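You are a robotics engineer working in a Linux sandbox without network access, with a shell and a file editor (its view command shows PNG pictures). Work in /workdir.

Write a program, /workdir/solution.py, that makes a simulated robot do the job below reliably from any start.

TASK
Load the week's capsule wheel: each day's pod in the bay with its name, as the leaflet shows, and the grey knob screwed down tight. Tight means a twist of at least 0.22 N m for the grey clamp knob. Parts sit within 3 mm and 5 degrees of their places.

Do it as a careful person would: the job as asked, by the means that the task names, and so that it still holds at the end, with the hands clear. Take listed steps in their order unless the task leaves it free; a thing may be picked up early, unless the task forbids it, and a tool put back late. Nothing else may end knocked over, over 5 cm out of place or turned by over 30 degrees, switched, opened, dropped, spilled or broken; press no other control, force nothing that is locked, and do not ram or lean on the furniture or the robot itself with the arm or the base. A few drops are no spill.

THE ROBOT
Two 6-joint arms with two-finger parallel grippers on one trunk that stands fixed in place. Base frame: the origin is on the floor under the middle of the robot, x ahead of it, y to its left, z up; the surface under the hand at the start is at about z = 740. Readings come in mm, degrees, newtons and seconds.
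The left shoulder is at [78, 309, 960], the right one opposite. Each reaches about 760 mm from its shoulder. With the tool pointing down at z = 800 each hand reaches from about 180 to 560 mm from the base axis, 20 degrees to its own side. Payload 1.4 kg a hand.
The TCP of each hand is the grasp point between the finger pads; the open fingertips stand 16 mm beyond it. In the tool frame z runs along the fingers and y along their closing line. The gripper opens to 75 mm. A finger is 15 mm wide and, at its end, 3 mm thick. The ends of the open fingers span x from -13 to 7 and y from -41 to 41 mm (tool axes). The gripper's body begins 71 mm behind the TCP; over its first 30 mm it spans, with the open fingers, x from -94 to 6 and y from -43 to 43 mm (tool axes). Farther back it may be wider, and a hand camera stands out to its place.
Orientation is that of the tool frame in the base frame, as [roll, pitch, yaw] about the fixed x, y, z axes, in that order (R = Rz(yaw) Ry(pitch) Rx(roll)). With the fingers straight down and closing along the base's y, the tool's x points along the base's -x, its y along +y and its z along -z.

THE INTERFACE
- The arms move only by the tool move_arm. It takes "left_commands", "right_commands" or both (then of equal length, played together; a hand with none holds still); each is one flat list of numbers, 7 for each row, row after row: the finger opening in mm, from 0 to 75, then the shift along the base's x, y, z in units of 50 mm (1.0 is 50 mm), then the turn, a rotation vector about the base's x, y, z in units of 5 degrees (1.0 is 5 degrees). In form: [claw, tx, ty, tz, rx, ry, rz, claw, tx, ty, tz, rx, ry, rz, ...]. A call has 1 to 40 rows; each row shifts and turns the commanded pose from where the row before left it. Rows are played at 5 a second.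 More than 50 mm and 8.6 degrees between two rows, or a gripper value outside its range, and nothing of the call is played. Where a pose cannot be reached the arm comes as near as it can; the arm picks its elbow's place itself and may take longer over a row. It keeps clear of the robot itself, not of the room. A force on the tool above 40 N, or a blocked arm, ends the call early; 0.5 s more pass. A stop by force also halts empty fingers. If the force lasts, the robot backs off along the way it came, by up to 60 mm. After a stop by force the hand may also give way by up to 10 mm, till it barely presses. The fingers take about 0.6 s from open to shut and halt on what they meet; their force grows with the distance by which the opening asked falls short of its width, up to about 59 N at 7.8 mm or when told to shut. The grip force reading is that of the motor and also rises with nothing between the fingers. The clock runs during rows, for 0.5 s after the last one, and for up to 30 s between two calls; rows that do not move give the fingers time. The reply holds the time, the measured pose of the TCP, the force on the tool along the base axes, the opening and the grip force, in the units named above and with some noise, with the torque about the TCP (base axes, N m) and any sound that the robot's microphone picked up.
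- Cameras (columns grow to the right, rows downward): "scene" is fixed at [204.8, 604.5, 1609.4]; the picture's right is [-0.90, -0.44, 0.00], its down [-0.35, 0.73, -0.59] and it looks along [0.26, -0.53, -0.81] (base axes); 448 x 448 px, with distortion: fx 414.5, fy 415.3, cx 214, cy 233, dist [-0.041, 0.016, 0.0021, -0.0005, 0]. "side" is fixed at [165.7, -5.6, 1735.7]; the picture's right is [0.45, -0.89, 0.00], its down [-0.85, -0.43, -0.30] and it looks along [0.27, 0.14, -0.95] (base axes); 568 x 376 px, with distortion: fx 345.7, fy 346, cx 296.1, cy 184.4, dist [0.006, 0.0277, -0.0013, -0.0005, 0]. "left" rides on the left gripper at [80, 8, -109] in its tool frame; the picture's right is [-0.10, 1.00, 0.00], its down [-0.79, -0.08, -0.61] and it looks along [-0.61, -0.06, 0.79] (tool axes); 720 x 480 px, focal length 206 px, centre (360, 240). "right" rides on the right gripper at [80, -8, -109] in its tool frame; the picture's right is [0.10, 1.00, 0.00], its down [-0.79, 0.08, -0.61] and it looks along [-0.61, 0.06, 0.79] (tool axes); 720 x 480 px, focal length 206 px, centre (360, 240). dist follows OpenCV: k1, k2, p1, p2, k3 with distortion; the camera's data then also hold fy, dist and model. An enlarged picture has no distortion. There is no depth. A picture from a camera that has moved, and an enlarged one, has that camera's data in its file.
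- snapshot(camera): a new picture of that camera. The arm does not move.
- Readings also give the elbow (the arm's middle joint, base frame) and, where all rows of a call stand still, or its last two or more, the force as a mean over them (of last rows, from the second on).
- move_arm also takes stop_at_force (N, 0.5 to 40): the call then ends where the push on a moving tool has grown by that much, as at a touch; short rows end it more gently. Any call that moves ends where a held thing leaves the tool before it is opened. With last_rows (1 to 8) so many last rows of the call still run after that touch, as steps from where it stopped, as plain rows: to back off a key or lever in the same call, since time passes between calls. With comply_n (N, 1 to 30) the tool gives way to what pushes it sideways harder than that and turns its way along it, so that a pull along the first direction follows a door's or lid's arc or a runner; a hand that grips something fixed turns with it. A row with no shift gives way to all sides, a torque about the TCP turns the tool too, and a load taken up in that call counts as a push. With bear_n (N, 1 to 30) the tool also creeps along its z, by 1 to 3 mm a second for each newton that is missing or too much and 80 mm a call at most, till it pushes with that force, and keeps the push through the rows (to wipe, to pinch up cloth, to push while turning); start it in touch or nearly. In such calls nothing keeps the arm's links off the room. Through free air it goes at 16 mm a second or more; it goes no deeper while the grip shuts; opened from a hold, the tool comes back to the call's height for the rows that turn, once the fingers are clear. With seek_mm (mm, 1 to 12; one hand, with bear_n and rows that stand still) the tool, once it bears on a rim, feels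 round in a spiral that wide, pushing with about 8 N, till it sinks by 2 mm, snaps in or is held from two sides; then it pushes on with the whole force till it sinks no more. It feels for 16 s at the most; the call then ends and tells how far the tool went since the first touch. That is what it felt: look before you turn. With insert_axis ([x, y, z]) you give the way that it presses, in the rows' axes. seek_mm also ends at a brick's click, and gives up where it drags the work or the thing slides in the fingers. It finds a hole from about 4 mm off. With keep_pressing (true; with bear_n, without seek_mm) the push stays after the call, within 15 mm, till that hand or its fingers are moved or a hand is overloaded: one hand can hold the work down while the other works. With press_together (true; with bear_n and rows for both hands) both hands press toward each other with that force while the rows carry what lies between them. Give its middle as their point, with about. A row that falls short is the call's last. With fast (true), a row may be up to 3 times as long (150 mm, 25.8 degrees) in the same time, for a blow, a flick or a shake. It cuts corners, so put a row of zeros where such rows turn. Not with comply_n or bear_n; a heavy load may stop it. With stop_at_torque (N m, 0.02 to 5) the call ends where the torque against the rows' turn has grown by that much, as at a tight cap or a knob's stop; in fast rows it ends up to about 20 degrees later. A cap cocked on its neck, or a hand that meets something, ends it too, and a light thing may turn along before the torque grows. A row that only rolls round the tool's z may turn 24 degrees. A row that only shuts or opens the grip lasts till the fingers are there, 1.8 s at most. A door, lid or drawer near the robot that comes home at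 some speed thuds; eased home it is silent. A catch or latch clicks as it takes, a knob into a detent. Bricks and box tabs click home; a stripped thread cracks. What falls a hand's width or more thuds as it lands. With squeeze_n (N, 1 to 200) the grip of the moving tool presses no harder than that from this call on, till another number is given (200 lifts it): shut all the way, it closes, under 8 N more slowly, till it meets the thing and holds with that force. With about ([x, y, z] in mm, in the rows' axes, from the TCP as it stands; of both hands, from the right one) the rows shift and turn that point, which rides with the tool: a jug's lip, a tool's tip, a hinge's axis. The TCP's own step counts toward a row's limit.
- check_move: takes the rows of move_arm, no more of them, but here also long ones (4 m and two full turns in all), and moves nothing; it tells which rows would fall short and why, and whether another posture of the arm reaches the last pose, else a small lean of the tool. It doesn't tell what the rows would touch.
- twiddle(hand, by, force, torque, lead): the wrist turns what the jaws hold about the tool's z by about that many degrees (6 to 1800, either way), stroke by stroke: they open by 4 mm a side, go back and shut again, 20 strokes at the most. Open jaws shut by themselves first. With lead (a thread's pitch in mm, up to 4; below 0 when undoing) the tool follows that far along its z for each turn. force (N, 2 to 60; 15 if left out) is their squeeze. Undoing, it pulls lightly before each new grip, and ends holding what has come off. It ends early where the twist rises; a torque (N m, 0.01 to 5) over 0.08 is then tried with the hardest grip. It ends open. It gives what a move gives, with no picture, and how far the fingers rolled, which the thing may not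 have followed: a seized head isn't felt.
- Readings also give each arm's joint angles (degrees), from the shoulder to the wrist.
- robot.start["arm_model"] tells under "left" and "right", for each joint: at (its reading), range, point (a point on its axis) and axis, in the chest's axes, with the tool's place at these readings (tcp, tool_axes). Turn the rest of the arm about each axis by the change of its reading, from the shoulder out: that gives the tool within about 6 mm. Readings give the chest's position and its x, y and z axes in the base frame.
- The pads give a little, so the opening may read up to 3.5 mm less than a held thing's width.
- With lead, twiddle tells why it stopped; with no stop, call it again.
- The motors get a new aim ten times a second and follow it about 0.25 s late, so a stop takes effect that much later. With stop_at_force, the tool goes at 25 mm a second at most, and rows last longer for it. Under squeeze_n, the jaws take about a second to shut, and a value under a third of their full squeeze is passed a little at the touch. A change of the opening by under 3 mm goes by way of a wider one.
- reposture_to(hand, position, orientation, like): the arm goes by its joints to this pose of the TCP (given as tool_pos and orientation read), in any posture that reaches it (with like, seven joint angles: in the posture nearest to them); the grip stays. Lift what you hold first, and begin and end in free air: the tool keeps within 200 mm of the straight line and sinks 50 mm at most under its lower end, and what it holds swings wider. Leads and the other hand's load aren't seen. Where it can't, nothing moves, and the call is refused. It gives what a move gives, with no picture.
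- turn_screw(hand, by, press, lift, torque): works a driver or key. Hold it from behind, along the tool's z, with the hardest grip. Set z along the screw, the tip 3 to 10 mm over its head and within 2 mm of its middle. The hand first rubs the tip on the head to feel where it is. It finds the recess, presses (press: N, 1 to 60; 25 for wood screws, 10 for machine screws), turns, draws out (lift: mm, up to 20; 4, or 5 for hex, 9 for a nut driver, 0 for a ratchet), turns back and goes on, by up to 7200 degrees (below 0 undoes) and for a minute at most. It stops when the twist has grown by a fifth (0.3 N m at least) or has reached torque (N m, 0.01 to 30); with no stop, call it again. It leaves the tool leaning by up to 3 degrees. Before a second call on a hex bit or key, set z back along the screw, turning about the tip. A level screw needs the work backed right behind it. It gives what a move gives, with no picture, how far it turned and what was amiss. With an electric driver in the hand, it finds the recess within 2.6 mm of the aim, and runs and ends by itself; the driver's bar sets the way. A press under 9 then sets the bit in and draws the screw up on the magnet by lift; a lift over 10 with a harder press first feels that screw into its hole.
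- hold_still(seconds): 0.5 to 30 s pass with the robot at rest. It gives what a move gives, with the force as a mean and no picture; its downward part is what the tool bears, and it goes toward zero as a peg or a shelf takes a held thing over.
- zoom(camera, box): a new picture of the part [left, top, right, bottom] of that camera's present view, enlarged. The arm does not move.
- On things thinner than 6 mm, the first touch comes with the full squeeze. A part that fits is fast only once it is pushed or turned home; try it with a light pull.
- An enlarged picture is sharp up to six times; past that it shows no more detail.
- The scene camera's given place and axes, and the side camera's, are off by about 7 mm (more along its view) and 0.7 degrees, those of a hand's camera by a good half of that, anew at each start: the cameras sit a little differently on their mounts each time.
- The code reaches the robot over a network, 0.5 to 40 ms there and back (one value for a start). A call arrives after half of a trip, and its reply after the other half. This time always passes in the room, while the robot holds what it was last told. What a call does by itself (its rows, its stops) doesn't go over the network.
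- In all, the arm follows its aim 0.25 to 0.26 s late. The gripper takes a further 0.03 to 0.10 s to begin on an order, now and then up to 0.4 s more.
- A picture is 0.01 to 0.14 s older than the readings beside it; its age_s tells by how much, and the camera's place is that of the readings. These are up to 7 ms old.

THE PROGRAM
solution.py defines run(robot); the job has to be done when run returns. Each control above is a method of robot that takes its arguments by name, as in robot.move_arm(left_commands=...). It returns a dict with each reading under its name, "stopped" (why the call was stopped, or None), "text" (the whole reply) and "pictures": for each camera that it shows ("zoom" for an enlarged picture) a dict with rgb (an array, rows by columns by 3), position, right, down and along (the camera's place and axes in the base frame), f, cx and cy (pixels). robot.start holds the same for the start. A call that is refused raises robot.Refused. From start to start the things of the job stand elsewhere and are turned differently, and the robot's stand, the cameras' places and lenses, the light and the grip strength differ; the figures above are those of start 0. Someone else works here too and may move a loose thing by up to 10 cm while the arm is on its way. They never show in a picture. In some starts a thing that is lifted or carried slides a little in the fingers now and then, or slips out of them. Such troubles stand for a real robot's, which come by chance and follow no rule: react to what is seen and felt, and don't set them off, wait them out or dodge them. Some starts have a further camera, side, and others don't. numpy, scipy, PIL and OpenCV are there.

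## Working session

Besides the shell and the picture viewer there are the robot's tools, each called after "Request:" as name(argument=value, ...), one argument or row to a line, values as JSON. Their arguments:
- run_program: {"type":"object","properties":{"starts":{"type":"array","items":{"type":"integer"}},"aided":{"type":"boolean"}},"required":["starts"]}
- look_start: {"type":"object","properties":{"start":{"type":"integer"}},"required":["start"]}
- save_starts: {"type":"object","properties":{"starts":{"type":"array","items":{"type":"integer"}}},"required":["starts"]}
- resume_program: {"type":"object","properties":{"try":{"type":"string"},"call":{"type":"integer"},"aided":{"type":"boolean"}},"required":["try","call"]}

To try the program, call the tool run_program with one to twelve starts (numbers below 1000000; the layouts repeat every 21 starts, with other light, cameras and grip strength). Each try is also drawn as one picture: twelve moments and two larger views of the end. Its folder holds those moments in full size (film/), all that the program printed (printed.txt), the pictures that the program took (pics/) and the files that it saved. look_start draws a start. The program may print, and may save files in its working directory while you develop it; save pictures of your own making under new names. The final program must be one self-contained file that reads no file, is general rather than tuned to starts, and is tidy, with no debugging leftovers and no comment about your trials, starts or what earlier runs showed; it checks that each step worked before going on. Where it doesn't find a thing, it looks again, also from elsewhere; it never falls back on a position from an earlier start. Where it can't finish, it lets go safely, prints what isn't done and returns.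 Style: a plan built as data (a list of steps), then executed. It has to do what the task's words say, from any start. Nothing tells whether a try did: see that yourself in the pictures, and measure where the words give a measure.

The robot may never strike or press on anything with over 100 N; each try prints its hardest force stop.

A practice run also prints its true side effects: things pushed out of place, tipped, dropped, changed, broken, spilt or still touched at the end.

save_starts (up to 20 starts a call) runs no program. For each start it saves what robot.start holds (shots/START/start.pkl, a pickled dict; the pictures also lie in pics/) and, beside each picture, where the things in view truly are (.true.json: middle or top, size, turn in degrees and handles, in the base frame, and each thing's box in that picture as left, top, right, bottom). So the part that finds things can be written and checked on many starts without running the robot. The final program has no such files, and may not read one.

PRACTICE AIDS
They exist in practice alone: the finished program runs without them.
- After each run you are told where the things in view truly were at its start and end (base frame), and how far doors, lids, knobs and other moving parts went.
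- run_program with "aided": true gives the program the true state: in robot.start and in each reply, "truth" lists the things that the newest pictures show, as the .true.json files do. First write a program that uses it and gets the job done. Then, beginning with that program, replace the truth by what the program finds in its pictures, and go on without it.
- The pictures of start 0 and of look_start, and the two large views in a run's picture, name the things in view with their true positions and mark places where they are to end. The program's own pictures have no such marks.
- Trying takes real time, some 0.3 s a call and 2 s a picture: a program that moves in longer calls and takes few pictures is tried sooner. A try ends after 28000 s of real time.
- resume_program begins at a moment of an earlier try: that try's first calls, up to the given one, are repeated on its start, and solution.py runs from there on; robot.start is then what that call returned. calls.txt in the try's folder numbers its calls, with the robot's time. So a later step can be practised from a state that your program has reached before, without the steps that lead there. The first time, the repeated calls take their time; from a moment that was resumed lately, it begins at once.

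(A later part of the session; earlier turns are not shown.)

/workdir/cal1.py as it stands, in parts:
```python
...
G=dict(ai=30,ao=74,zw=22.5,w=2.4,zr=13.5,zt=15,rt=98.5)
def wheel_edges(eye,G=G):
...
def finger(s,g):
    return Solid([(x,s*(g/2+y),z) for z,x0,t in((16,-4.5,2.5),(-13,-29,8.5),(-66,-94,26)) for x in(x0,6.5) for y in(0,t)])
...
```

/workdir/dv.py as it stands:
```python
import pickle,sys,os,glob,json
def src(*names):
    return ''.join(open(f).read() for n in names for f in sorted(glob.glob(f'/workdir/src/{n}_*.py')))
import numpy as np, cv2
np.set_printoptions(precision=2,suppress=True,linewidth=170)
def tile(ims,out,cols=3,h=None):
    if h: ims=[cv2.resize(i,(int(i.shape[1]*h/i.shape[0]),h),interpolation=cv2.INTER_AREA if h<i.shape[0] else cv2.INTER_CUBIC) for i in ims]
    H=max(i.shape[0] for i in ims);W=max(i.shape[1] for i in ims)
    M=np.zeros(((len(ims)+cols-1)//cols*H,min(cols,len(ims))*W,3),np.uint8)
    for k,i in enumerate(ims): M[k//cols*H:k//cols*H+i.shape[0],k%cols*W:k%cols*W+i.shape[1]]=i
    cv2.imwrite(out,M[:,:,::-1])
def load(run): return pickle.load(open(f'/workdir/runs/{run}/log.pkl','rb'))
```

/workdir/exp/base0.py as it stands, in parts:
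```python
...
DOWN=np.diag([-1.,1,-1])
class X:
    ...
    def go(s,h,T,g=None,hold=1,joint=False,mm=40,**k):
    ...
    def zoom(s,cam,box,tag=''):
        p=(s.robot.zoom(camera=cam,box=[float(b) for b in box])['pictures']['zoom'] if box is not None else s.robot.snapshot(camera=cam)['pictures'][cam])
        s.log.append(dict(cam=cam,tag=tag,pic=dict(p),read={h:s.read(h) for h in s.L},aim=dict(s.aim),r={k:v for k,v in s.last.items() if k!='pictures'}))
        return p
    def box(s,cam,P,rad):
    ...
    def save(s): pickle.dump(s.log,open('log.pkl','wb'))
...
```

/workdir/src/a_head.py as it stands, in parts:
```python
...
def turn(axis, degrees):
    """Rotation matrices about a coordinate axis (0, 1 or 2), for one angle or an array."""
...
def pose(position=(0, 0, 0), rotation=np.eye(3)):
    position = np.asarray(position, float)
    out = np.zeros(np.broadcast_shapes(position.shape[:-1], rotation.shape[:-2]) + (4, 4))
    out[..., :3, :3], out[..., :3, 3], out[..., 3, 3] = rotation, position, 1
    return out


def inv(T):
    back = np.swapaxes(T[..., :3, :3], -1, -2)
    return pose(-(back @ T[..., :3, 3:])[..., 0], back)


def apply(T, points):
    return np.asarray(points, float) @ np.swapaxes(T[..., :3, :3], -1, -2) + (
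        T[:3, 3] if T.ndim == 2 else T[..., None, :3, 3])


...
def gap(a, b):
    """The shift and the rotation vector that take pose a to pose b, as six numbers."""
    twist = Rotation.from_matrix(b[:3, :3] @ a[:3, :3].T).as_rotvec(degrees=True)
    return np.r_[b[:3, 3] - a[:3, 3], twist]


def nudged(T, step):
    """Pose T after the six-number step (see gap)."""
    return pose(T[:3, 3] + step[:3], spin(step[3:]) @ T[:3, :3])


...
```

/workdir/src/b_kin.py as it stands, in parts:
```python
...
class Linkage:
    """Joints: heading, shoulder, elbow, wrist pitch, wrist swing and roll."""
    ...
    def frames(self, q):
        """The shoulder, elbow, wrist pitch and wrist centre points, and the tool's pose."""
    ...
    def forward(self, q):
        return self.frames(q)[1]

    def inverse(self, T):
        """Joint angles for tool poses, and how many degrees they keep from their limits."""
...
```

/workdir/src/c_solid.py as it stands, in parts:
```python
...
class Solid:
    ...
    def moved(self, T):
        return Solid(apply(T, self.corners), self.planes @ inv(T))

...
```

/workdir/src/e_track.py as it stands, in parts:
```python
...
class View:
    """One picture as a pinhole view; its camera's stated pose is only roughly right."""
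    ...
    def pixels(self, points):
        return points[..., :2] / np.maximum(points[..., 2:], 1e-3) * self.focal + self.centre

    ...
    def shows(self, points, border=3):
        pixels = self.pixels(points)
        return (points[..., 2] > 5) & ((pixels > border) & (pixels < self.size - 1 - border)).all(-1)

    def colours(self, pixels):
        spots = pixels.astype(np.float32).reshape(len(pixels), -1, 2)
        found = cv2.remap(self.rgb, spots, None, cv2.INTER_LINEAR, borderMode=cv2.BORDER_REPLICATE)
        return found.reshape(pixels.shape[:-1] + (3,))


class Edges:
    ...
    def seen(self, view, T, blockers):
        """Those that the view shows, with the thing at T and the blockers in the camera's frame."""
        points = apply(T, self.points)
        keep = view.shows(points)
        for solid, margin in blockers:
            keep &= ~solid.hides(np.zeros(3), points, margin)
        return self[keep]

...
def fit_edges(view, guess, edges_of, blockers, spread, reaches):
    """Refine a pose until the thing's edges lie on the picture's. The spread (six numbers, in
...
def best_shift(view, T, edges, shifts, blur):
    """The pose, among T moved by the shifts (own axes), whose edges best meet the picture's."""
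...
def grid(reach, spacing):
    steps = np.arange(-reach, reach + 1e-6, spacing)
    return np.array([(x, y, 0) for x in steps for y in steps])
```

```bash
cd /workdir; cat > cal2.py <<'E'
from cal1 import *
G.update(ai=29.9,ao=74,zw=22,w=2.8,zr=12,zt=14,rt=98,zb=12)
L=Linkage(pickle.load(open('shots/9/start.pkl','rb'))['arm_model']['left'],np.array([0,0,960]))
for r in('006_start9','006_start30','006_start51'):
    obs=[];qp=None
    for e in load(r):
        if e['tag']!='wheel':continue
        v=View(e['pic']); T0=inv(v.stated)@pose([550,210,752]); Tt=inv(v.stated)@e['read']['left']
        B=[(finger(s,75).moved(Tt),5) for s in(1,-1)]+[(box([-94,-60,-110],[8,60,-62]).moved(Tt),5)]
        T1=best_shift(v,T0,wheel_edges(inv(T0)[:3,3]).seen(v,T0,B)[::2],grid(24,1.5),1.2)
        f=fit_edges(v,T1,wheel_edges,B,[20,20,20,8,8,8],(8,6,4,3,2,1.5,1.2))
        q=L.inverse(e['read']['left'])[0]
        obs.append((q,inv(Tt),f.pose,np.sign(q-qp) if qp is not None else q*0));qp=q
    def torques(q):
        pts,T=L.frames(q); tip=apply(T,[-40,0,-110]); h=turn(2,q[0])
        c=[(pts[0]+pts[1])/2,pts[1]*.4+pts[2]*.6,pts[3],tip]; m=[1.4,1.0,0.8,0.9]
        t=lambda p,ax,i:sum(mm*np.cross(cc-p,[0,0,-9.81])@ax for cc,mm in list(zip(c,m))[i:])/1000
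        return np.array([0,t(pts[0],h[:,1],0),t(pts[1],h[:,1],1),t(pts[2],h[:,1],2),t(pts[3],(h@turn(1,q[1:4].sum()))[:,0],3),0])
    for mode in range(4):
        def res(x,raw=False):
            out=[]
            for q,M,T,sg in obs:
                qq=q+x[:6]+(mode>0)*x[18:24]*torques(q)+(mode==2)*x[24:30]*sg
                C=nudged(np.eye(4),x[30:36]*(mode==3))@L.forward(qq)@M@nudged(np.eye(4),x[6:12])
                W=nudged(pose([550,210,752]),x[12:18]*[1,1,1,0,0,1])
                out.append(gap(W,C@T))
            out=np.array(out)
            if raw:return out
            return np.r_[(out/[.4,.4,.4,.25,.25,.25]).ravel(),x/np.r_[[2]*6,4,4,4,.5,.5,.5,[.3]*6,[.3]*6,[.3]*6,5,5,5,1,1,1]]
        s=least_squares(res,np.zeros(36))
        print(r,mode,'rms',res(s.x,True).std(0),'\n    ',s.x[:6],s.x[6:12],s.x[18:24] if mode else '',s.x[24:30] if mode==2 else '',s.x[30:] if mode==3 else '')
E
python3 cal2.py
cat > exp/e2.py <<'E'
def run(robot):
    x=X(robot); rng=np.random.default_rng(2)
    home={'left':pose([230,400,1000],turn(2,20)@DOWN),'right':pose([230,-400,1000],turn(2,-20)@DOWN)}
    for h in home: x.go(h,home[h],joint=True)
    for c in('scene','side','left','right'):
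        if c in robot.start['pictures']: x.zoom(c,None,'over')
    pickle.dump(robot.start['truth'],open('truth.pkl','wb'))
    for h in home:
        for t in sorted(robot.start['truth'],key=lambda t:t['centre'][1]):
            P=np.array(t['centre'])
            if not(t['name'].endswith('pod') or 'knob' in t['name']) or (P[1]>40)!=(h=='left'): continue
            for k in range(2):
              for _ in range(3000):
                a=np.degrees(np.arctan2(*(P-x.L[h].base)[1::-1]))
                R=turn(2,a)@turn(1,-rng.uniform(0,1)**2*50)@turn(2,rng.uniform(-100,100))@DOWN
                T=pose(P-R[:,2]*rng.uniform(70,100),R)
                if x.L[h].inverse(T)[1]>4: break
              x.go(h,T,joint=True)
              x.zoom(h,x.box(h,P,70),t['name'])
        x.go(h,home[h],joint=True)
    x.save()
E
cat src/a_head.py src/b_kin.py exp/base0.py exp/e2.py > solution.py
```

```text
006_start9 0 rms [0.53 0.86 0.28 0.15 0.12 0.13] 
     [-0.9  -0.03  0.4  -0.72 -1.95  1.23] [ 0.62  1.39 -0.64 -0.1   0.05  0.08]   
006_start9 1 rms [0.33 0.82 0.23 0.13 0.07 0.13] 
     [-0.91 -0.95  0.08 -0.62 -1.93  1.34] [ 0.52  0.07  1.25 -0.1   0.05  0.08] [-0.    0.05  0.06  0.48  0.26  0.  ]  
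006_start9 2 rms [0.29 0.27 0.19 0.06 0.07 0.04] 
     [-0.9  -0.65  0.46 -0.75 -1.96  1.22] [ 0.54  1.08 -0.09 -0.09  0.05  0.1 ] [ 0.    0.04 -0.01  0.36  0.32  0.  ] [-0.13 -0.03 -0.01 -0.   -0.08 -0.05] 
006_start9 3 rms [0.29 0.8  0.23 0.14 0.08 0.13] 
     [ 0.13 -1.14  0.26 -0.27 -1.88  1.37] [ 0.49  0.74  0.54 -0.1   0.04  0.08] [0.   0.07 0.02 0.44 0.18 0.  ]  [ 2.78 -2.79 -4.33 -0.01 -0.37 -0.67]
006_start30 0 rms [0.56 0.89 0.25 0.16 0.11 0.12] 
     [-0.84  0.06  0.47 -0.91 -1.95  0.94] [  0.86   2.66 -10.24  -0.     0.04   0.03]   
006_start30 1 rms [0.43 0.87 0.19 0.12 0.05 0.12] 
     [-0.85 -0.83  0.02 -0.79 -1.94  1.02] [ 0.8   1.3  -8.29  0.01  0.03  0.04] [0.   0.05 0.08 0.43 0.4  0.  ]  
006_start30 2 rms [0.36 0.53 0.14 0.07 0.07 0.07] 
     [-0.85 -0.61  0.35 -0.9  -1.97  0.91] [ 0.81  2.14 -9.39  0.02  0.03  0.05] [0.   0.04 0.02 0.34 0.43 0.  ] [-0.12 -0.02 -0.    0.   -0.09 -0.06] 
006_start30 3 rms [0.41 0.87 0.18 0.13 0.05 0.12] 
     [-0.39 -0.39 -0.26 -0.66 -1.95  1.05] [ 0.79  1.65 -8.64  0.02  0.02  0.04] [0.   0.03 0.07 0.43 0.28 0.  ]  [-0.19 -2.72 -0.95 -0.04 -0.13 -0.17]
006_start51 0 rms [0.65 0.94 0.39 0.15 0.15 0.12] 
     [-0.93  0.1   0.23 -0.64 -1.95  0.38] [-0.58 -2.28  1.19 -0.48 -0.34 -0.17]   
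006_start51 1 rms [0.41 0.9  0.27 0.13 0.08 0.12] 
     [-0.94 -1.17 -0.59 -0.54 -1.92  0.51] [-0.67 -3.74  3.39 -0.47 -0.35 -0.18] [0.   0.07 0.15 0.48 0.27 0.  ]  
006_start51 2 rms [0.37 0.56 0.19 0.09 0.08 0.06] 
     [-0.94 -1.15 -0.2  -0.58 -1.97  0.42] [-0.71 -3.26  2.77 -0.48 -0.34 -0.17] [-0.    0.08  0.08  0.47  0.23 -0.  ] [-0.13 -0.03  0.02  0.01 -0.14 -0.06] 
006_start51 3 rms [0.35 0.85 0.27 0.15 0.1  0.12] 
     [ 0.26 -1.76 -0.11 -0.01 -1.85  0.52] [-0.73 -2.82  2.38 -0.47 -0.35 -0.17] [-0.    0.11  0.09  0.41  0.21  0.  ]  [ 4.88 -1.14 -6.69 -0.01 -0.52 -0.99]
```

Request:
run_program(
  starts=[4,19,6,8],
  aided=true,
)

```text
start 4: the program ran to its end; ended at 56 s after 40 calls; force stops 0; side effects: none; picture: runs/007_start4/film.png
truly, at the start (base frame, mm): red monday pod middle [643.0, -180.0, 766.0], turned -105.0 degrees; orange tuesday pod middle [600.0, 319.0, 766.0], turned 104.0 degrees; yellow wednesday pod middle [391.0, -268.0, 761.0], turned 110.0 degrees; green thursday pod middle [355.0, 267.0, 758.0], turned 169.0 degrees; blue friday pod middle [503.0, -285.0, 754.0], turned 31.0 degrees; purple saturday pod middle [460.0, 413.0, 754.0], turned -110.0 degrees; pink sunday pod middle [451.0, -146.0, 766.0], turned 98.0 degrees; grey clamp knob middle [570.0, 230.0, 763.0], turned -90.0 degrees; pod wheel middle [500.0, 60.0, 780.0], turned -90.0 degrees; dark work board middle [550.0, 60.0, 749.0], turned -90.0 degrees; divider middle [515.0, -550.0, 774.0], turned 0.0 degrees
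truly, at the end (base frame, mm): red monday pod middle [643.0, -180.0, 766.0], turned -105.0 degrees; orange tuesday pod middle [660.0, 287.0, 766.0], turned 94.0 degrees; yellow wednesday pod middle [391.0, -268.0, 761.0], turned 110.0 degrees; green thursday pod middle [355.0, 267.0, 758.0], turned 169.0 degrees; blue friday pod middle [503.0, -285.0, 754.0], turned 31.0 degrees; purple saturday pod middle [460.0, 413.0, 754.0], turned -110.0 degrees; pink sunday pod middle [451.0, -146.0, 766.0], turned 98.0 degrees; grey clamp knob middle [570.0, 230.0, 763.0], turned -90.0 degrees; divider middle [515.0, -550.0, 774.0], turned 0.0 degrees; slotted block middle [515.0, -550.0, 750.0], turned 0.0 degrees; cloth tray middle [275.0, -775.0, 762.0], turned -90.0 degrees

start 19: the program ran to its end; ended at 54 s after 40 calls; force stops 0; side effects: none; picture: runs/007_start19/film.png
truly, at the start (base frame, mm): red monday pod middle [605.0, -235.0, 754.0], turned -173.0 degrees; orange tuesday pod middle [482.0, 362.0, 766.0], turned 168.0 degrees; yellow wednesday pod middle [424.0, -51.0, 766.0], turned -18.0 degrees; green thursday pod middle [392.0, 282.0, 766.0], turned -170.0 degrees; blue friday pod middle [435.0, -129.0, 766.0], turned -173.0 degrees; purple saturday pod middle [354.0, 383.0, 760.0], turned -90.0 degrees; pink sunday pod middle [662.0, 0.0, 766.0], turned 36.0 degrees; grey clamp knob middle [668.0, 237.0, 763.0], turned -85.0 degrees; pod wheel middle [500.0, 110.0, 780.0], turned -90.0 degrees; dark work board middle [550.0, 110.0, 749.0], turned -90.0 degrees
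truly, at the end (base frame, mm): red monday pod middle [605.0, -235.0, 754.0], turned -173.0 degrees; orange tuesday pod middle [482.0, 362.0, 766.0], turned 168.0 degrees; yellow wednesday pod middle [424.0, -51.0, 766.0], turned -18.0 degrees; green thursday pod middle [392.0, 282.0, 766.0], turned -170.0 degrees; blue friday pod middle [435.0, -129.0, 766.0], turned -173.0 degrees; purple saturday pod middle [354.0, 383.0, 760.0], turned -90.0 degrees; pink sunday pod middle [662.0, 0.0, 766.0], turned 36.0 degrees; grey clamp knob middle [651.0, 328.0, 763.0], turned -89.0 degrees; divider middle [515.0, -500.0, 774.0], turned 0.0 degrees; slotted block middle [515.0, -500.0, 750.0], turned 0.0 degrees; cloth tray middle [275.0, -725.0, 762.0], turned -90.0 degrees

start 6: the program ran to its end; ended at 54 s after 40 calls; force stops 0; side effects: none; picture: runs/007_start6/film.png
truly, at the start (base frame, mm): red monday pod middle [347.0, 0.0, 754.0], turned 165.0 degrees; orange tuesday pod middle [489.0, 518.0, 754.0], turned -104.0 degrees; yellow wednesday pod middle [660.0, 201.0, 766.0], turned -92.0 degrees; green thursday pod middle [618.0, 463.0, 766.0], turned -15.0 degrees; blue friday pod middle [352.0, 129.0, 754.0], turned -83.0 degrees; purple saturday pod middle [395.0, 485.0, 763.0], turned -100.0 degrees; pink sunday pod middle [370.0, -116.0, 762.0], turned -34.0 degrees; grey clamp knob middle [623.0, 355.0, 763.0], turned 113.0 degrees; pod wheel middle [500.0, 160.0, 780.0], turned -90.0 degrees; dark work board middle [550.0, 160.0, 749.0], turned -90.0 degrees
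truly, at the end (base frame, mm): red monday pod middle [347.0, 0.0, 754.0], turned 165.0 degrees; orange tuesday pod middle [489.0, 518.0, 754.0], turned -104.0 degrees; yellow wednesday pod middle [660.0, 201.0, 766.0], turned -92.0 degrees; green thursday pod middle [618.0, 463.0, 766.0], turned -15.0 degrees; blue friday pod middle [352.0, 129.0, 754.0], turned -83.0 degrees; purple saturday pod middle [395.0, 485.0, 763.0], turned -100.0 degrees; pink sunday pod middle [355.0, -90.0, 760.0], turned -110.0 degrees; grey clamp knob middle [623.0, 355.0, 763.0], turned 113.0 degrees; divider middle [515.0, -450.0, 774.0], turned 0.0 degrees; cloth tray middle [275.0, -675.0, 762.0], turned -90.0 degrees; slotted block middle [515.0, -450.0, 750.0], turned 0.0 degrees; pod wheel middle [500.0, 160.0, 780.0], turned -90.0 degrees

start 8: the program ran to its end; ended at 55 s after 40 calls; force stops 0; side effects: none; picture: runs/007_start8/film.png
truly, at the start (base frame, mm): red monday pod middle [471.0, -97.0, 766.0], turned -149.0 degrees; orange tuesday pod middle [408.0, 386.0, 758.0], turned 57.0 degrees; yellow wednesday pod middle [721.0, 109.0, 766.0], turned -81.0 degrees; green thursday pod middle [460.0, 255.0, 766.0], turned -154.0 degrees; blue friday pod middle [699.0, -118.0, 766.0], turned -173.0 degrees; purple saturday pod middle [397.0, 141.0, 754.0], turned 158.0 degrees; pink sunday pod middle [471.0, -193.0, 766.0], turned 26.0 degrees; grey clamp knob middle [553.0, 417.0, 763.0], turned -109.0 degrees; pod wheel middle [550.0, 110.0, 780.0], turned -90.0 degrees; dark work board middle [600.0, 110.0, 749.0], turned -90.0 degrees
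truly, at the end (base frame, mm): red monday pod middle [471.0, -97.0, 766.0], turned -149.0 degrees; orange tuesday pod middle [408.0, 386.0, 758.0], turned 57.0 degrees; yellow wednesday pod middle [721.0, 109.0, 766.0], turned -81.0 degrees; green thursday pod middle [460.0, 255.0, 766.0], turned -154.0 degrees; blue friday pod middle [699.0, -118.0, 766.0], turned -173.0 degrees; purple saturday pod middle [397.0, 141.0, 754.0], turned 158.0 degrees; pink sunday pod middle [471.0, -193.0, 766.0], turned 26.0 degrees; grey clamp knob middle [553.0, 417.0, 763.0], turned -109.0 degrees; divider middle [565.0, -500.0, 774.0], turned 0.0 degrees; cloth tray middle [325.0, -725.0, 762.0], turned -90.0 degrees; slotted block middle [565.0, -500.0, 750.0], turned 0.0 degrees
```

```bash
cd /workdir; python3 - <<'E'
from dv import *
ims=[]
for r in ('007_start4','007_start19'):
    L=load(r); ims+=[e['pic']['rgb'][:,90:630] for e in L if e['tag']!='over'][::2 if r[-1]=='4' else 1]
tile(ims,'v/a.png',6,280)
E
```

```text
(no output)
```

View /workdir/v/a.png

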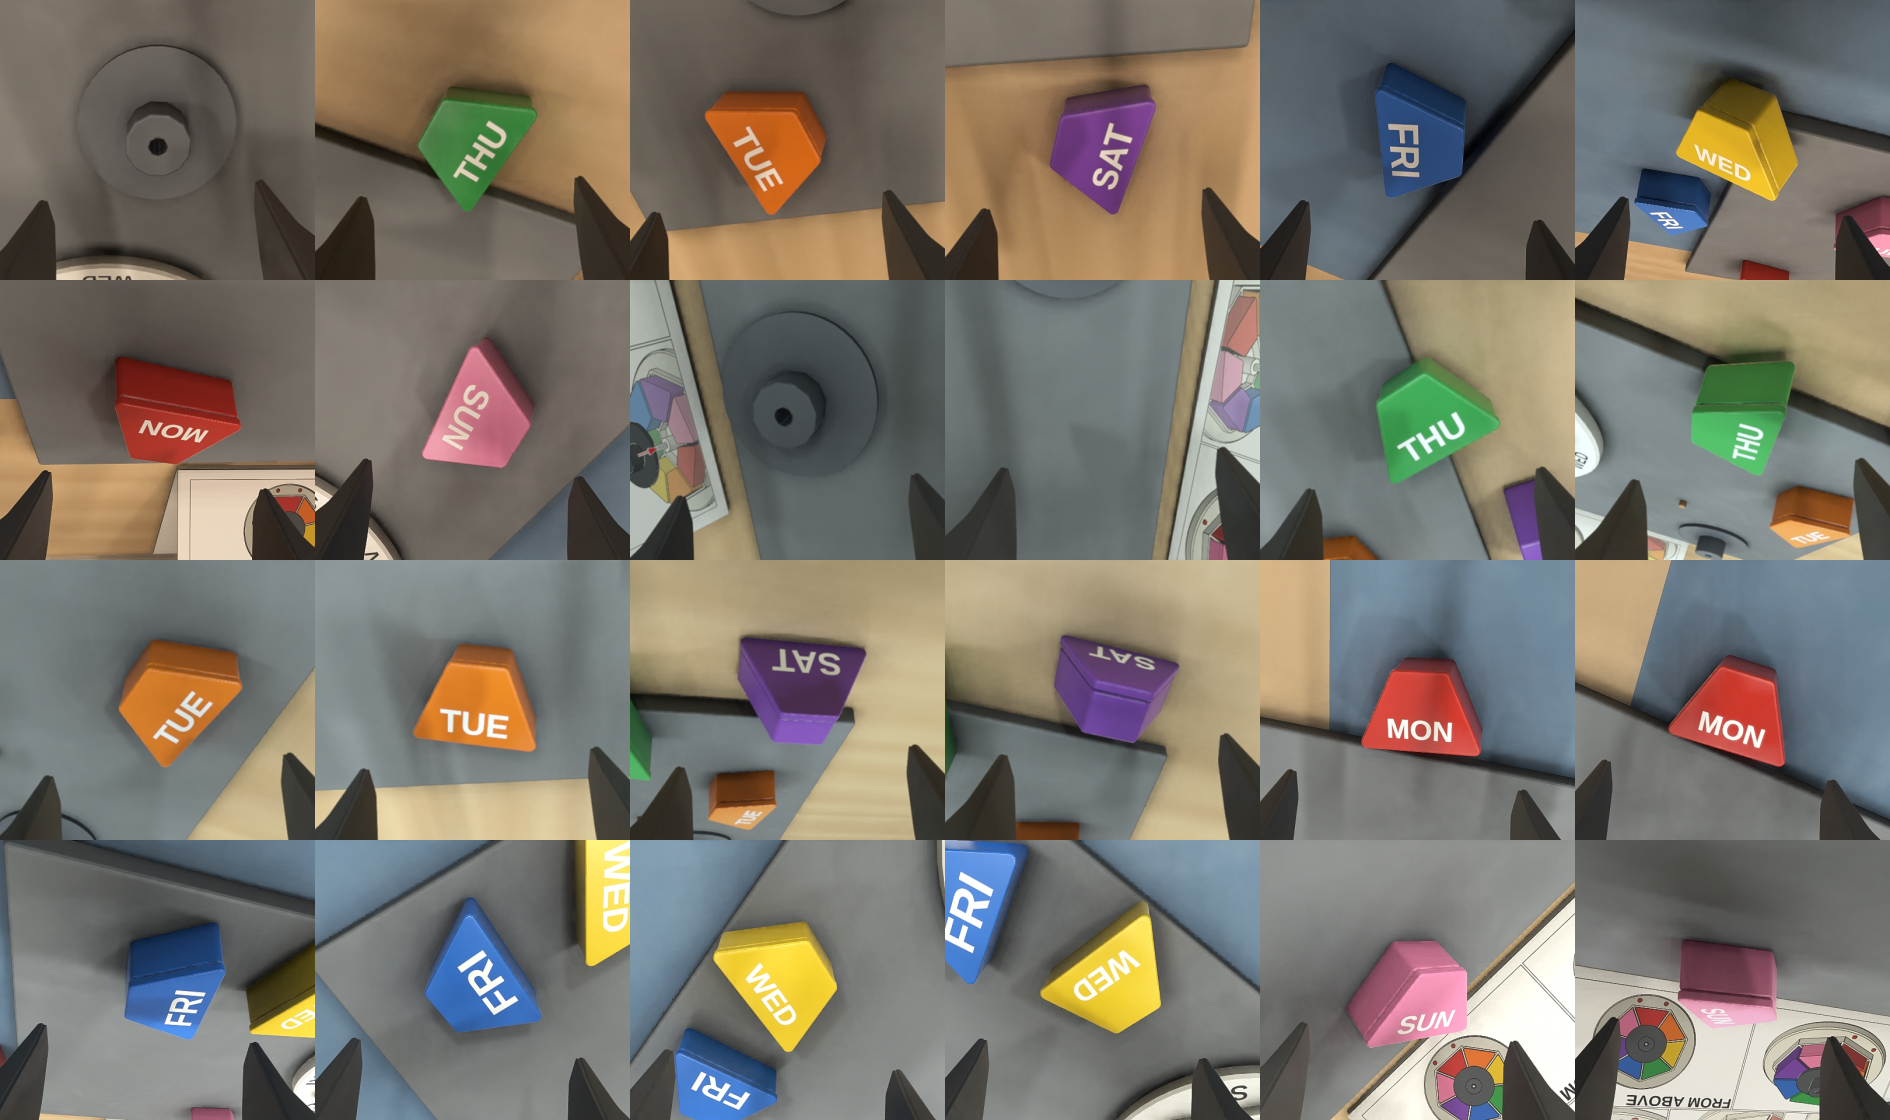

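```bash
cd /workdir; python3 - <<'E'
from dv import *
L=[e['pic']['rgb'] for e in load('007_start19') if e['tag']!='over']
M=[e['pic']['rgb'] for e in load('007_start4') if e['tag']!='over']
c=lambda im,x,y:cv2.resize(im[y-130:y+130,x-150:x+150],None,fx=2,fy=2,interpolation=cv2.INTER_CUBIC)
tile([c(L[3],380,230),c(L[7],360,220),c(L[15],350,220),c(L[9],365,240),c(M[12],395,220),cv2.resize(M[0][50:362,180:540],(600,520))],'v/a.png',3)
E
```

```text
(no output)
```

View /workdir/v/a.png

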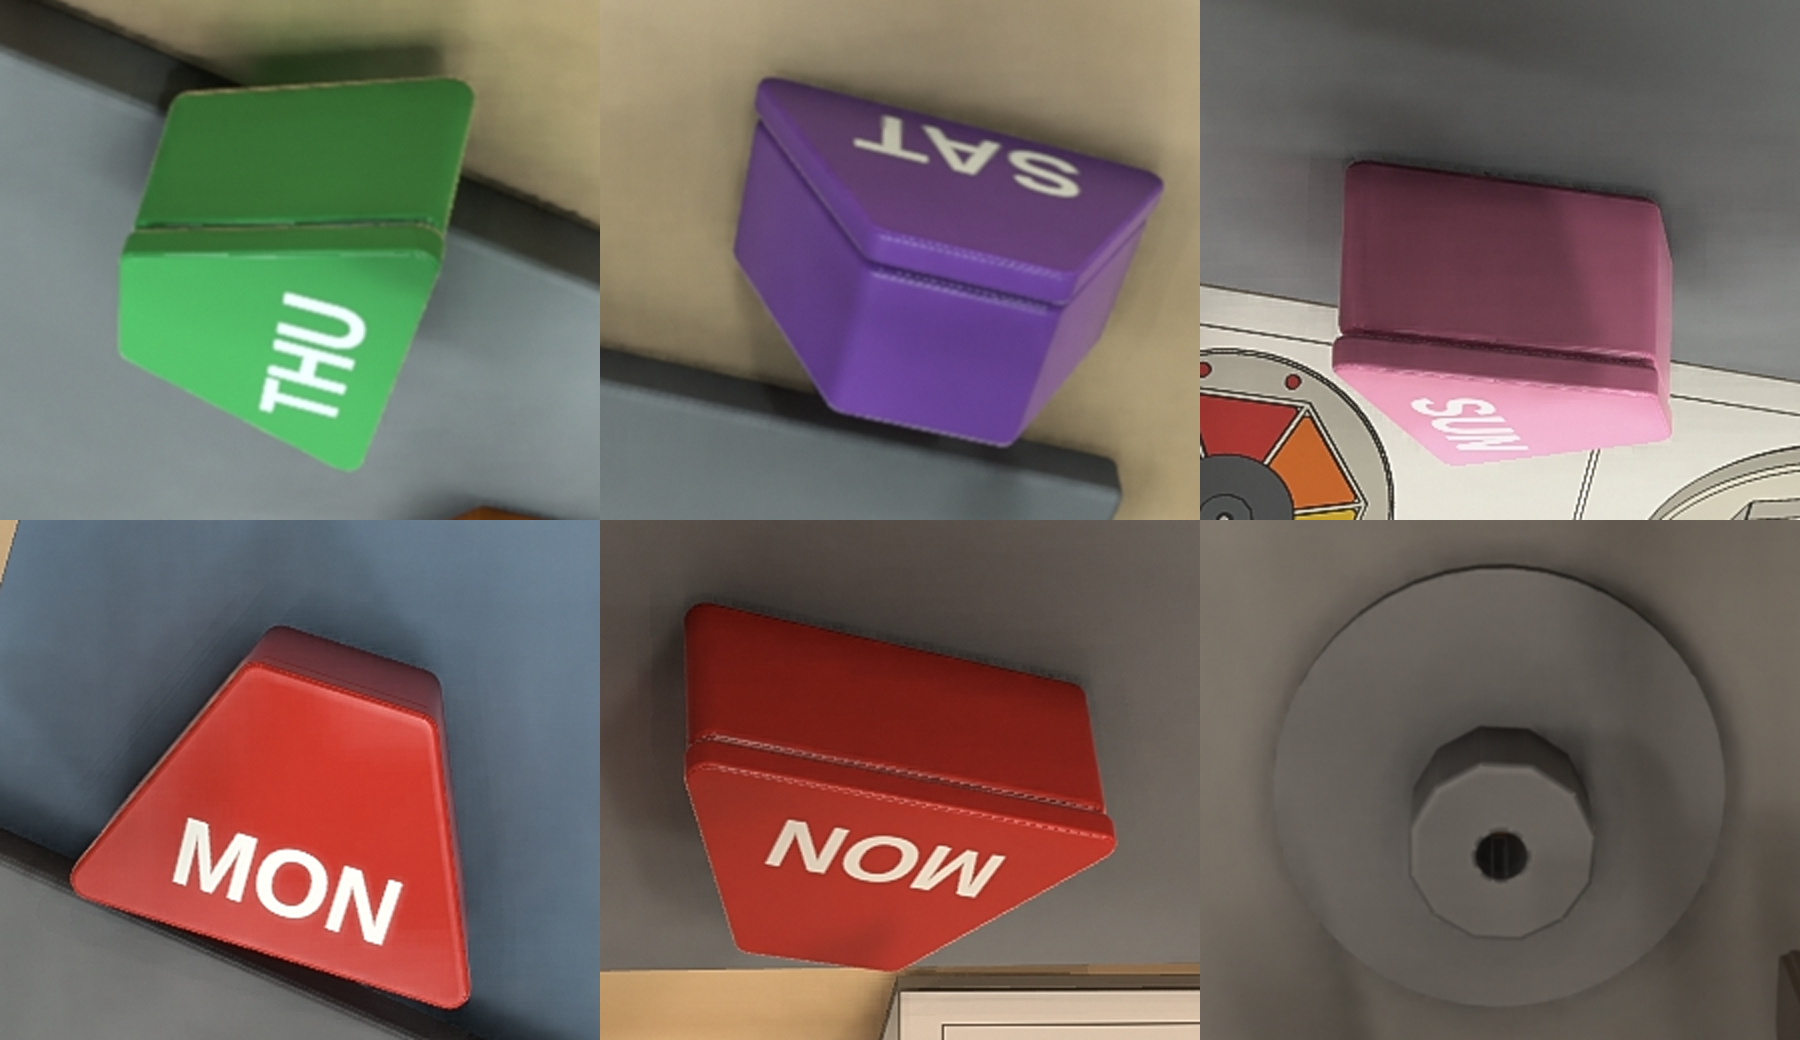

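```bash
cd /workdir; cat > col1.py <<'E'
from dv import *
exec(src('a','b','c','e'))
import collections
S=collections.defaultdict(list)
def hs(c):
    h=cv2.cvtColor(np.float32(c).reshape(-1,1,3)/255,cv2.COLOR_RGB2HSV).reshape(-1,3); h[:,0]=(h[:,0]+15)%360-15; return h
for s in range(21):
    d=pickle.load(open(f'shots/{s}/start.pkl','rb'))
    T={}
    for f in glob.glob(f'shots/{s}/pics/*.true.json'):
        for t in json.load(open(f))['things']: T[t['name']]=t
    for cam in d['pictures']:
        rgb=d['pictures'][cam]['rgb']; th=json.load(open(f'shots/{s}/pics/000_{cam}.true.json'))['things']
        w=[t for t in th if t['name']=='pod wheel' and 'box' in t]
        if not w: continue
        l,t_,r,b=w[0]['box']; c=rgb[t_:b,l:r].reshape(-1,3).astype(float); c=c[(c.max(1)<250)&(hs(c)[:,1]<0.4)]; c=c[c.sum(1)>np.percentile(c.sum(1),70)]; white=np.median(c,0); white/=white.max()
        S['white'].append(white)
        for t in th:
            if t['name'].endswith('pod') and 'box' in t:
                l,t_,r,b=t['box']; 
                if min(r-l,b-t_)<14: continue
                c=rgb[t_+(b-t_)//4:b-(b-t_)//4,l+(r-l)//4:r-(r-l)//4].reshape(-1,3)/white
                h=hs(c); h=h[h[:,1]>=np.median(h[:,1])]; S[t['name']].append(np.median(h,0))
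        v=View(d['pictures'][cam]); W=np.array(T['pod wheel']['centre'])
        for n,P in(('table',[-20,400,-40]),('mat',[-100,-450,-40]),('board',[150,130,-28])):
            q=apply(inv(v.stated),W+P)
            if v.shows(q): S[n].append(hs(v.colours(v.pixels(q)[None])/white)[0])
for k,a in S.items():
    a=np.array(a); print(k,len(a),*[np.percentile(a[:,i],[0,5,20,50,80,95,100]) for i in range(3 if k=='white' else 2)])
E
python3 col1.py
```

```text
white 72 [0.95 0.99 1.   1.   1.   1.   1.  ] [0.89 0.93 0.95 0.97 0.99 1.   1.  ] [0.76 0.82 0.85 0.91 0.96 0.99 0.99]
red monday pod 67 [-2.29  0.49  1.87  2.96  3.76  4.11  5.83] [0.36 0.47 0.59 0.68 0.73 0.75 0.78]
orange tuesday pod 66 [23.07 23.91 24.58 25.23 26.97 29.33 44.21] [0.21 0.38 0.62 0.74 0.82 0.84 0.89]
yellow wednesday pod 66 [45.67 46.69 47.74 49.22 51.5  57.87 63.48] [0.41 0.49 0.64 0.74 0.8  0.83 0.84]
green thursday pod 64 [104.11 113.87 126.77 130.35 131.9  132.9  134.72] [0.31 0.33 0.44 0.54 0.57 0.58 0.59]
blue friday pod 64 [215.97 216.35 217.35 217.86 219.03 220.32 221.37] [0.38 0.5  0.59 0.67 0.71 0.74 0.75]
purple saturday pod 70 [263.8  267.06 269.4  271.04 273.59 280.23 295.05] [0.28 0.36 0.45 0.51 0.55 0.56 0.56]
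pink sunday pod 67 [221.14 316.91 327.99 331.05 333.96 338.17 340.94] [0.08 0.22 0.31 0.37 0.43 0.45 0.51]
table 70 [ 20.21  26.37  32.89  33.84  35.45 216.45 270.63] [0.01 0.06 0.29 0.32 0.35 0.6  0.87]
mat 64 [ 16.08  30.34 208.25 210.59 211.96 235.63 314.93] [0.01 0.02 0.09 0.29 0.3  0.32 0.32]
board 72 [ 15.35  30.42  41.57 209.25 219.36 234.03 340.31] [0.   0.01 0.02 0.05 0.1  0.23 0.51]
```

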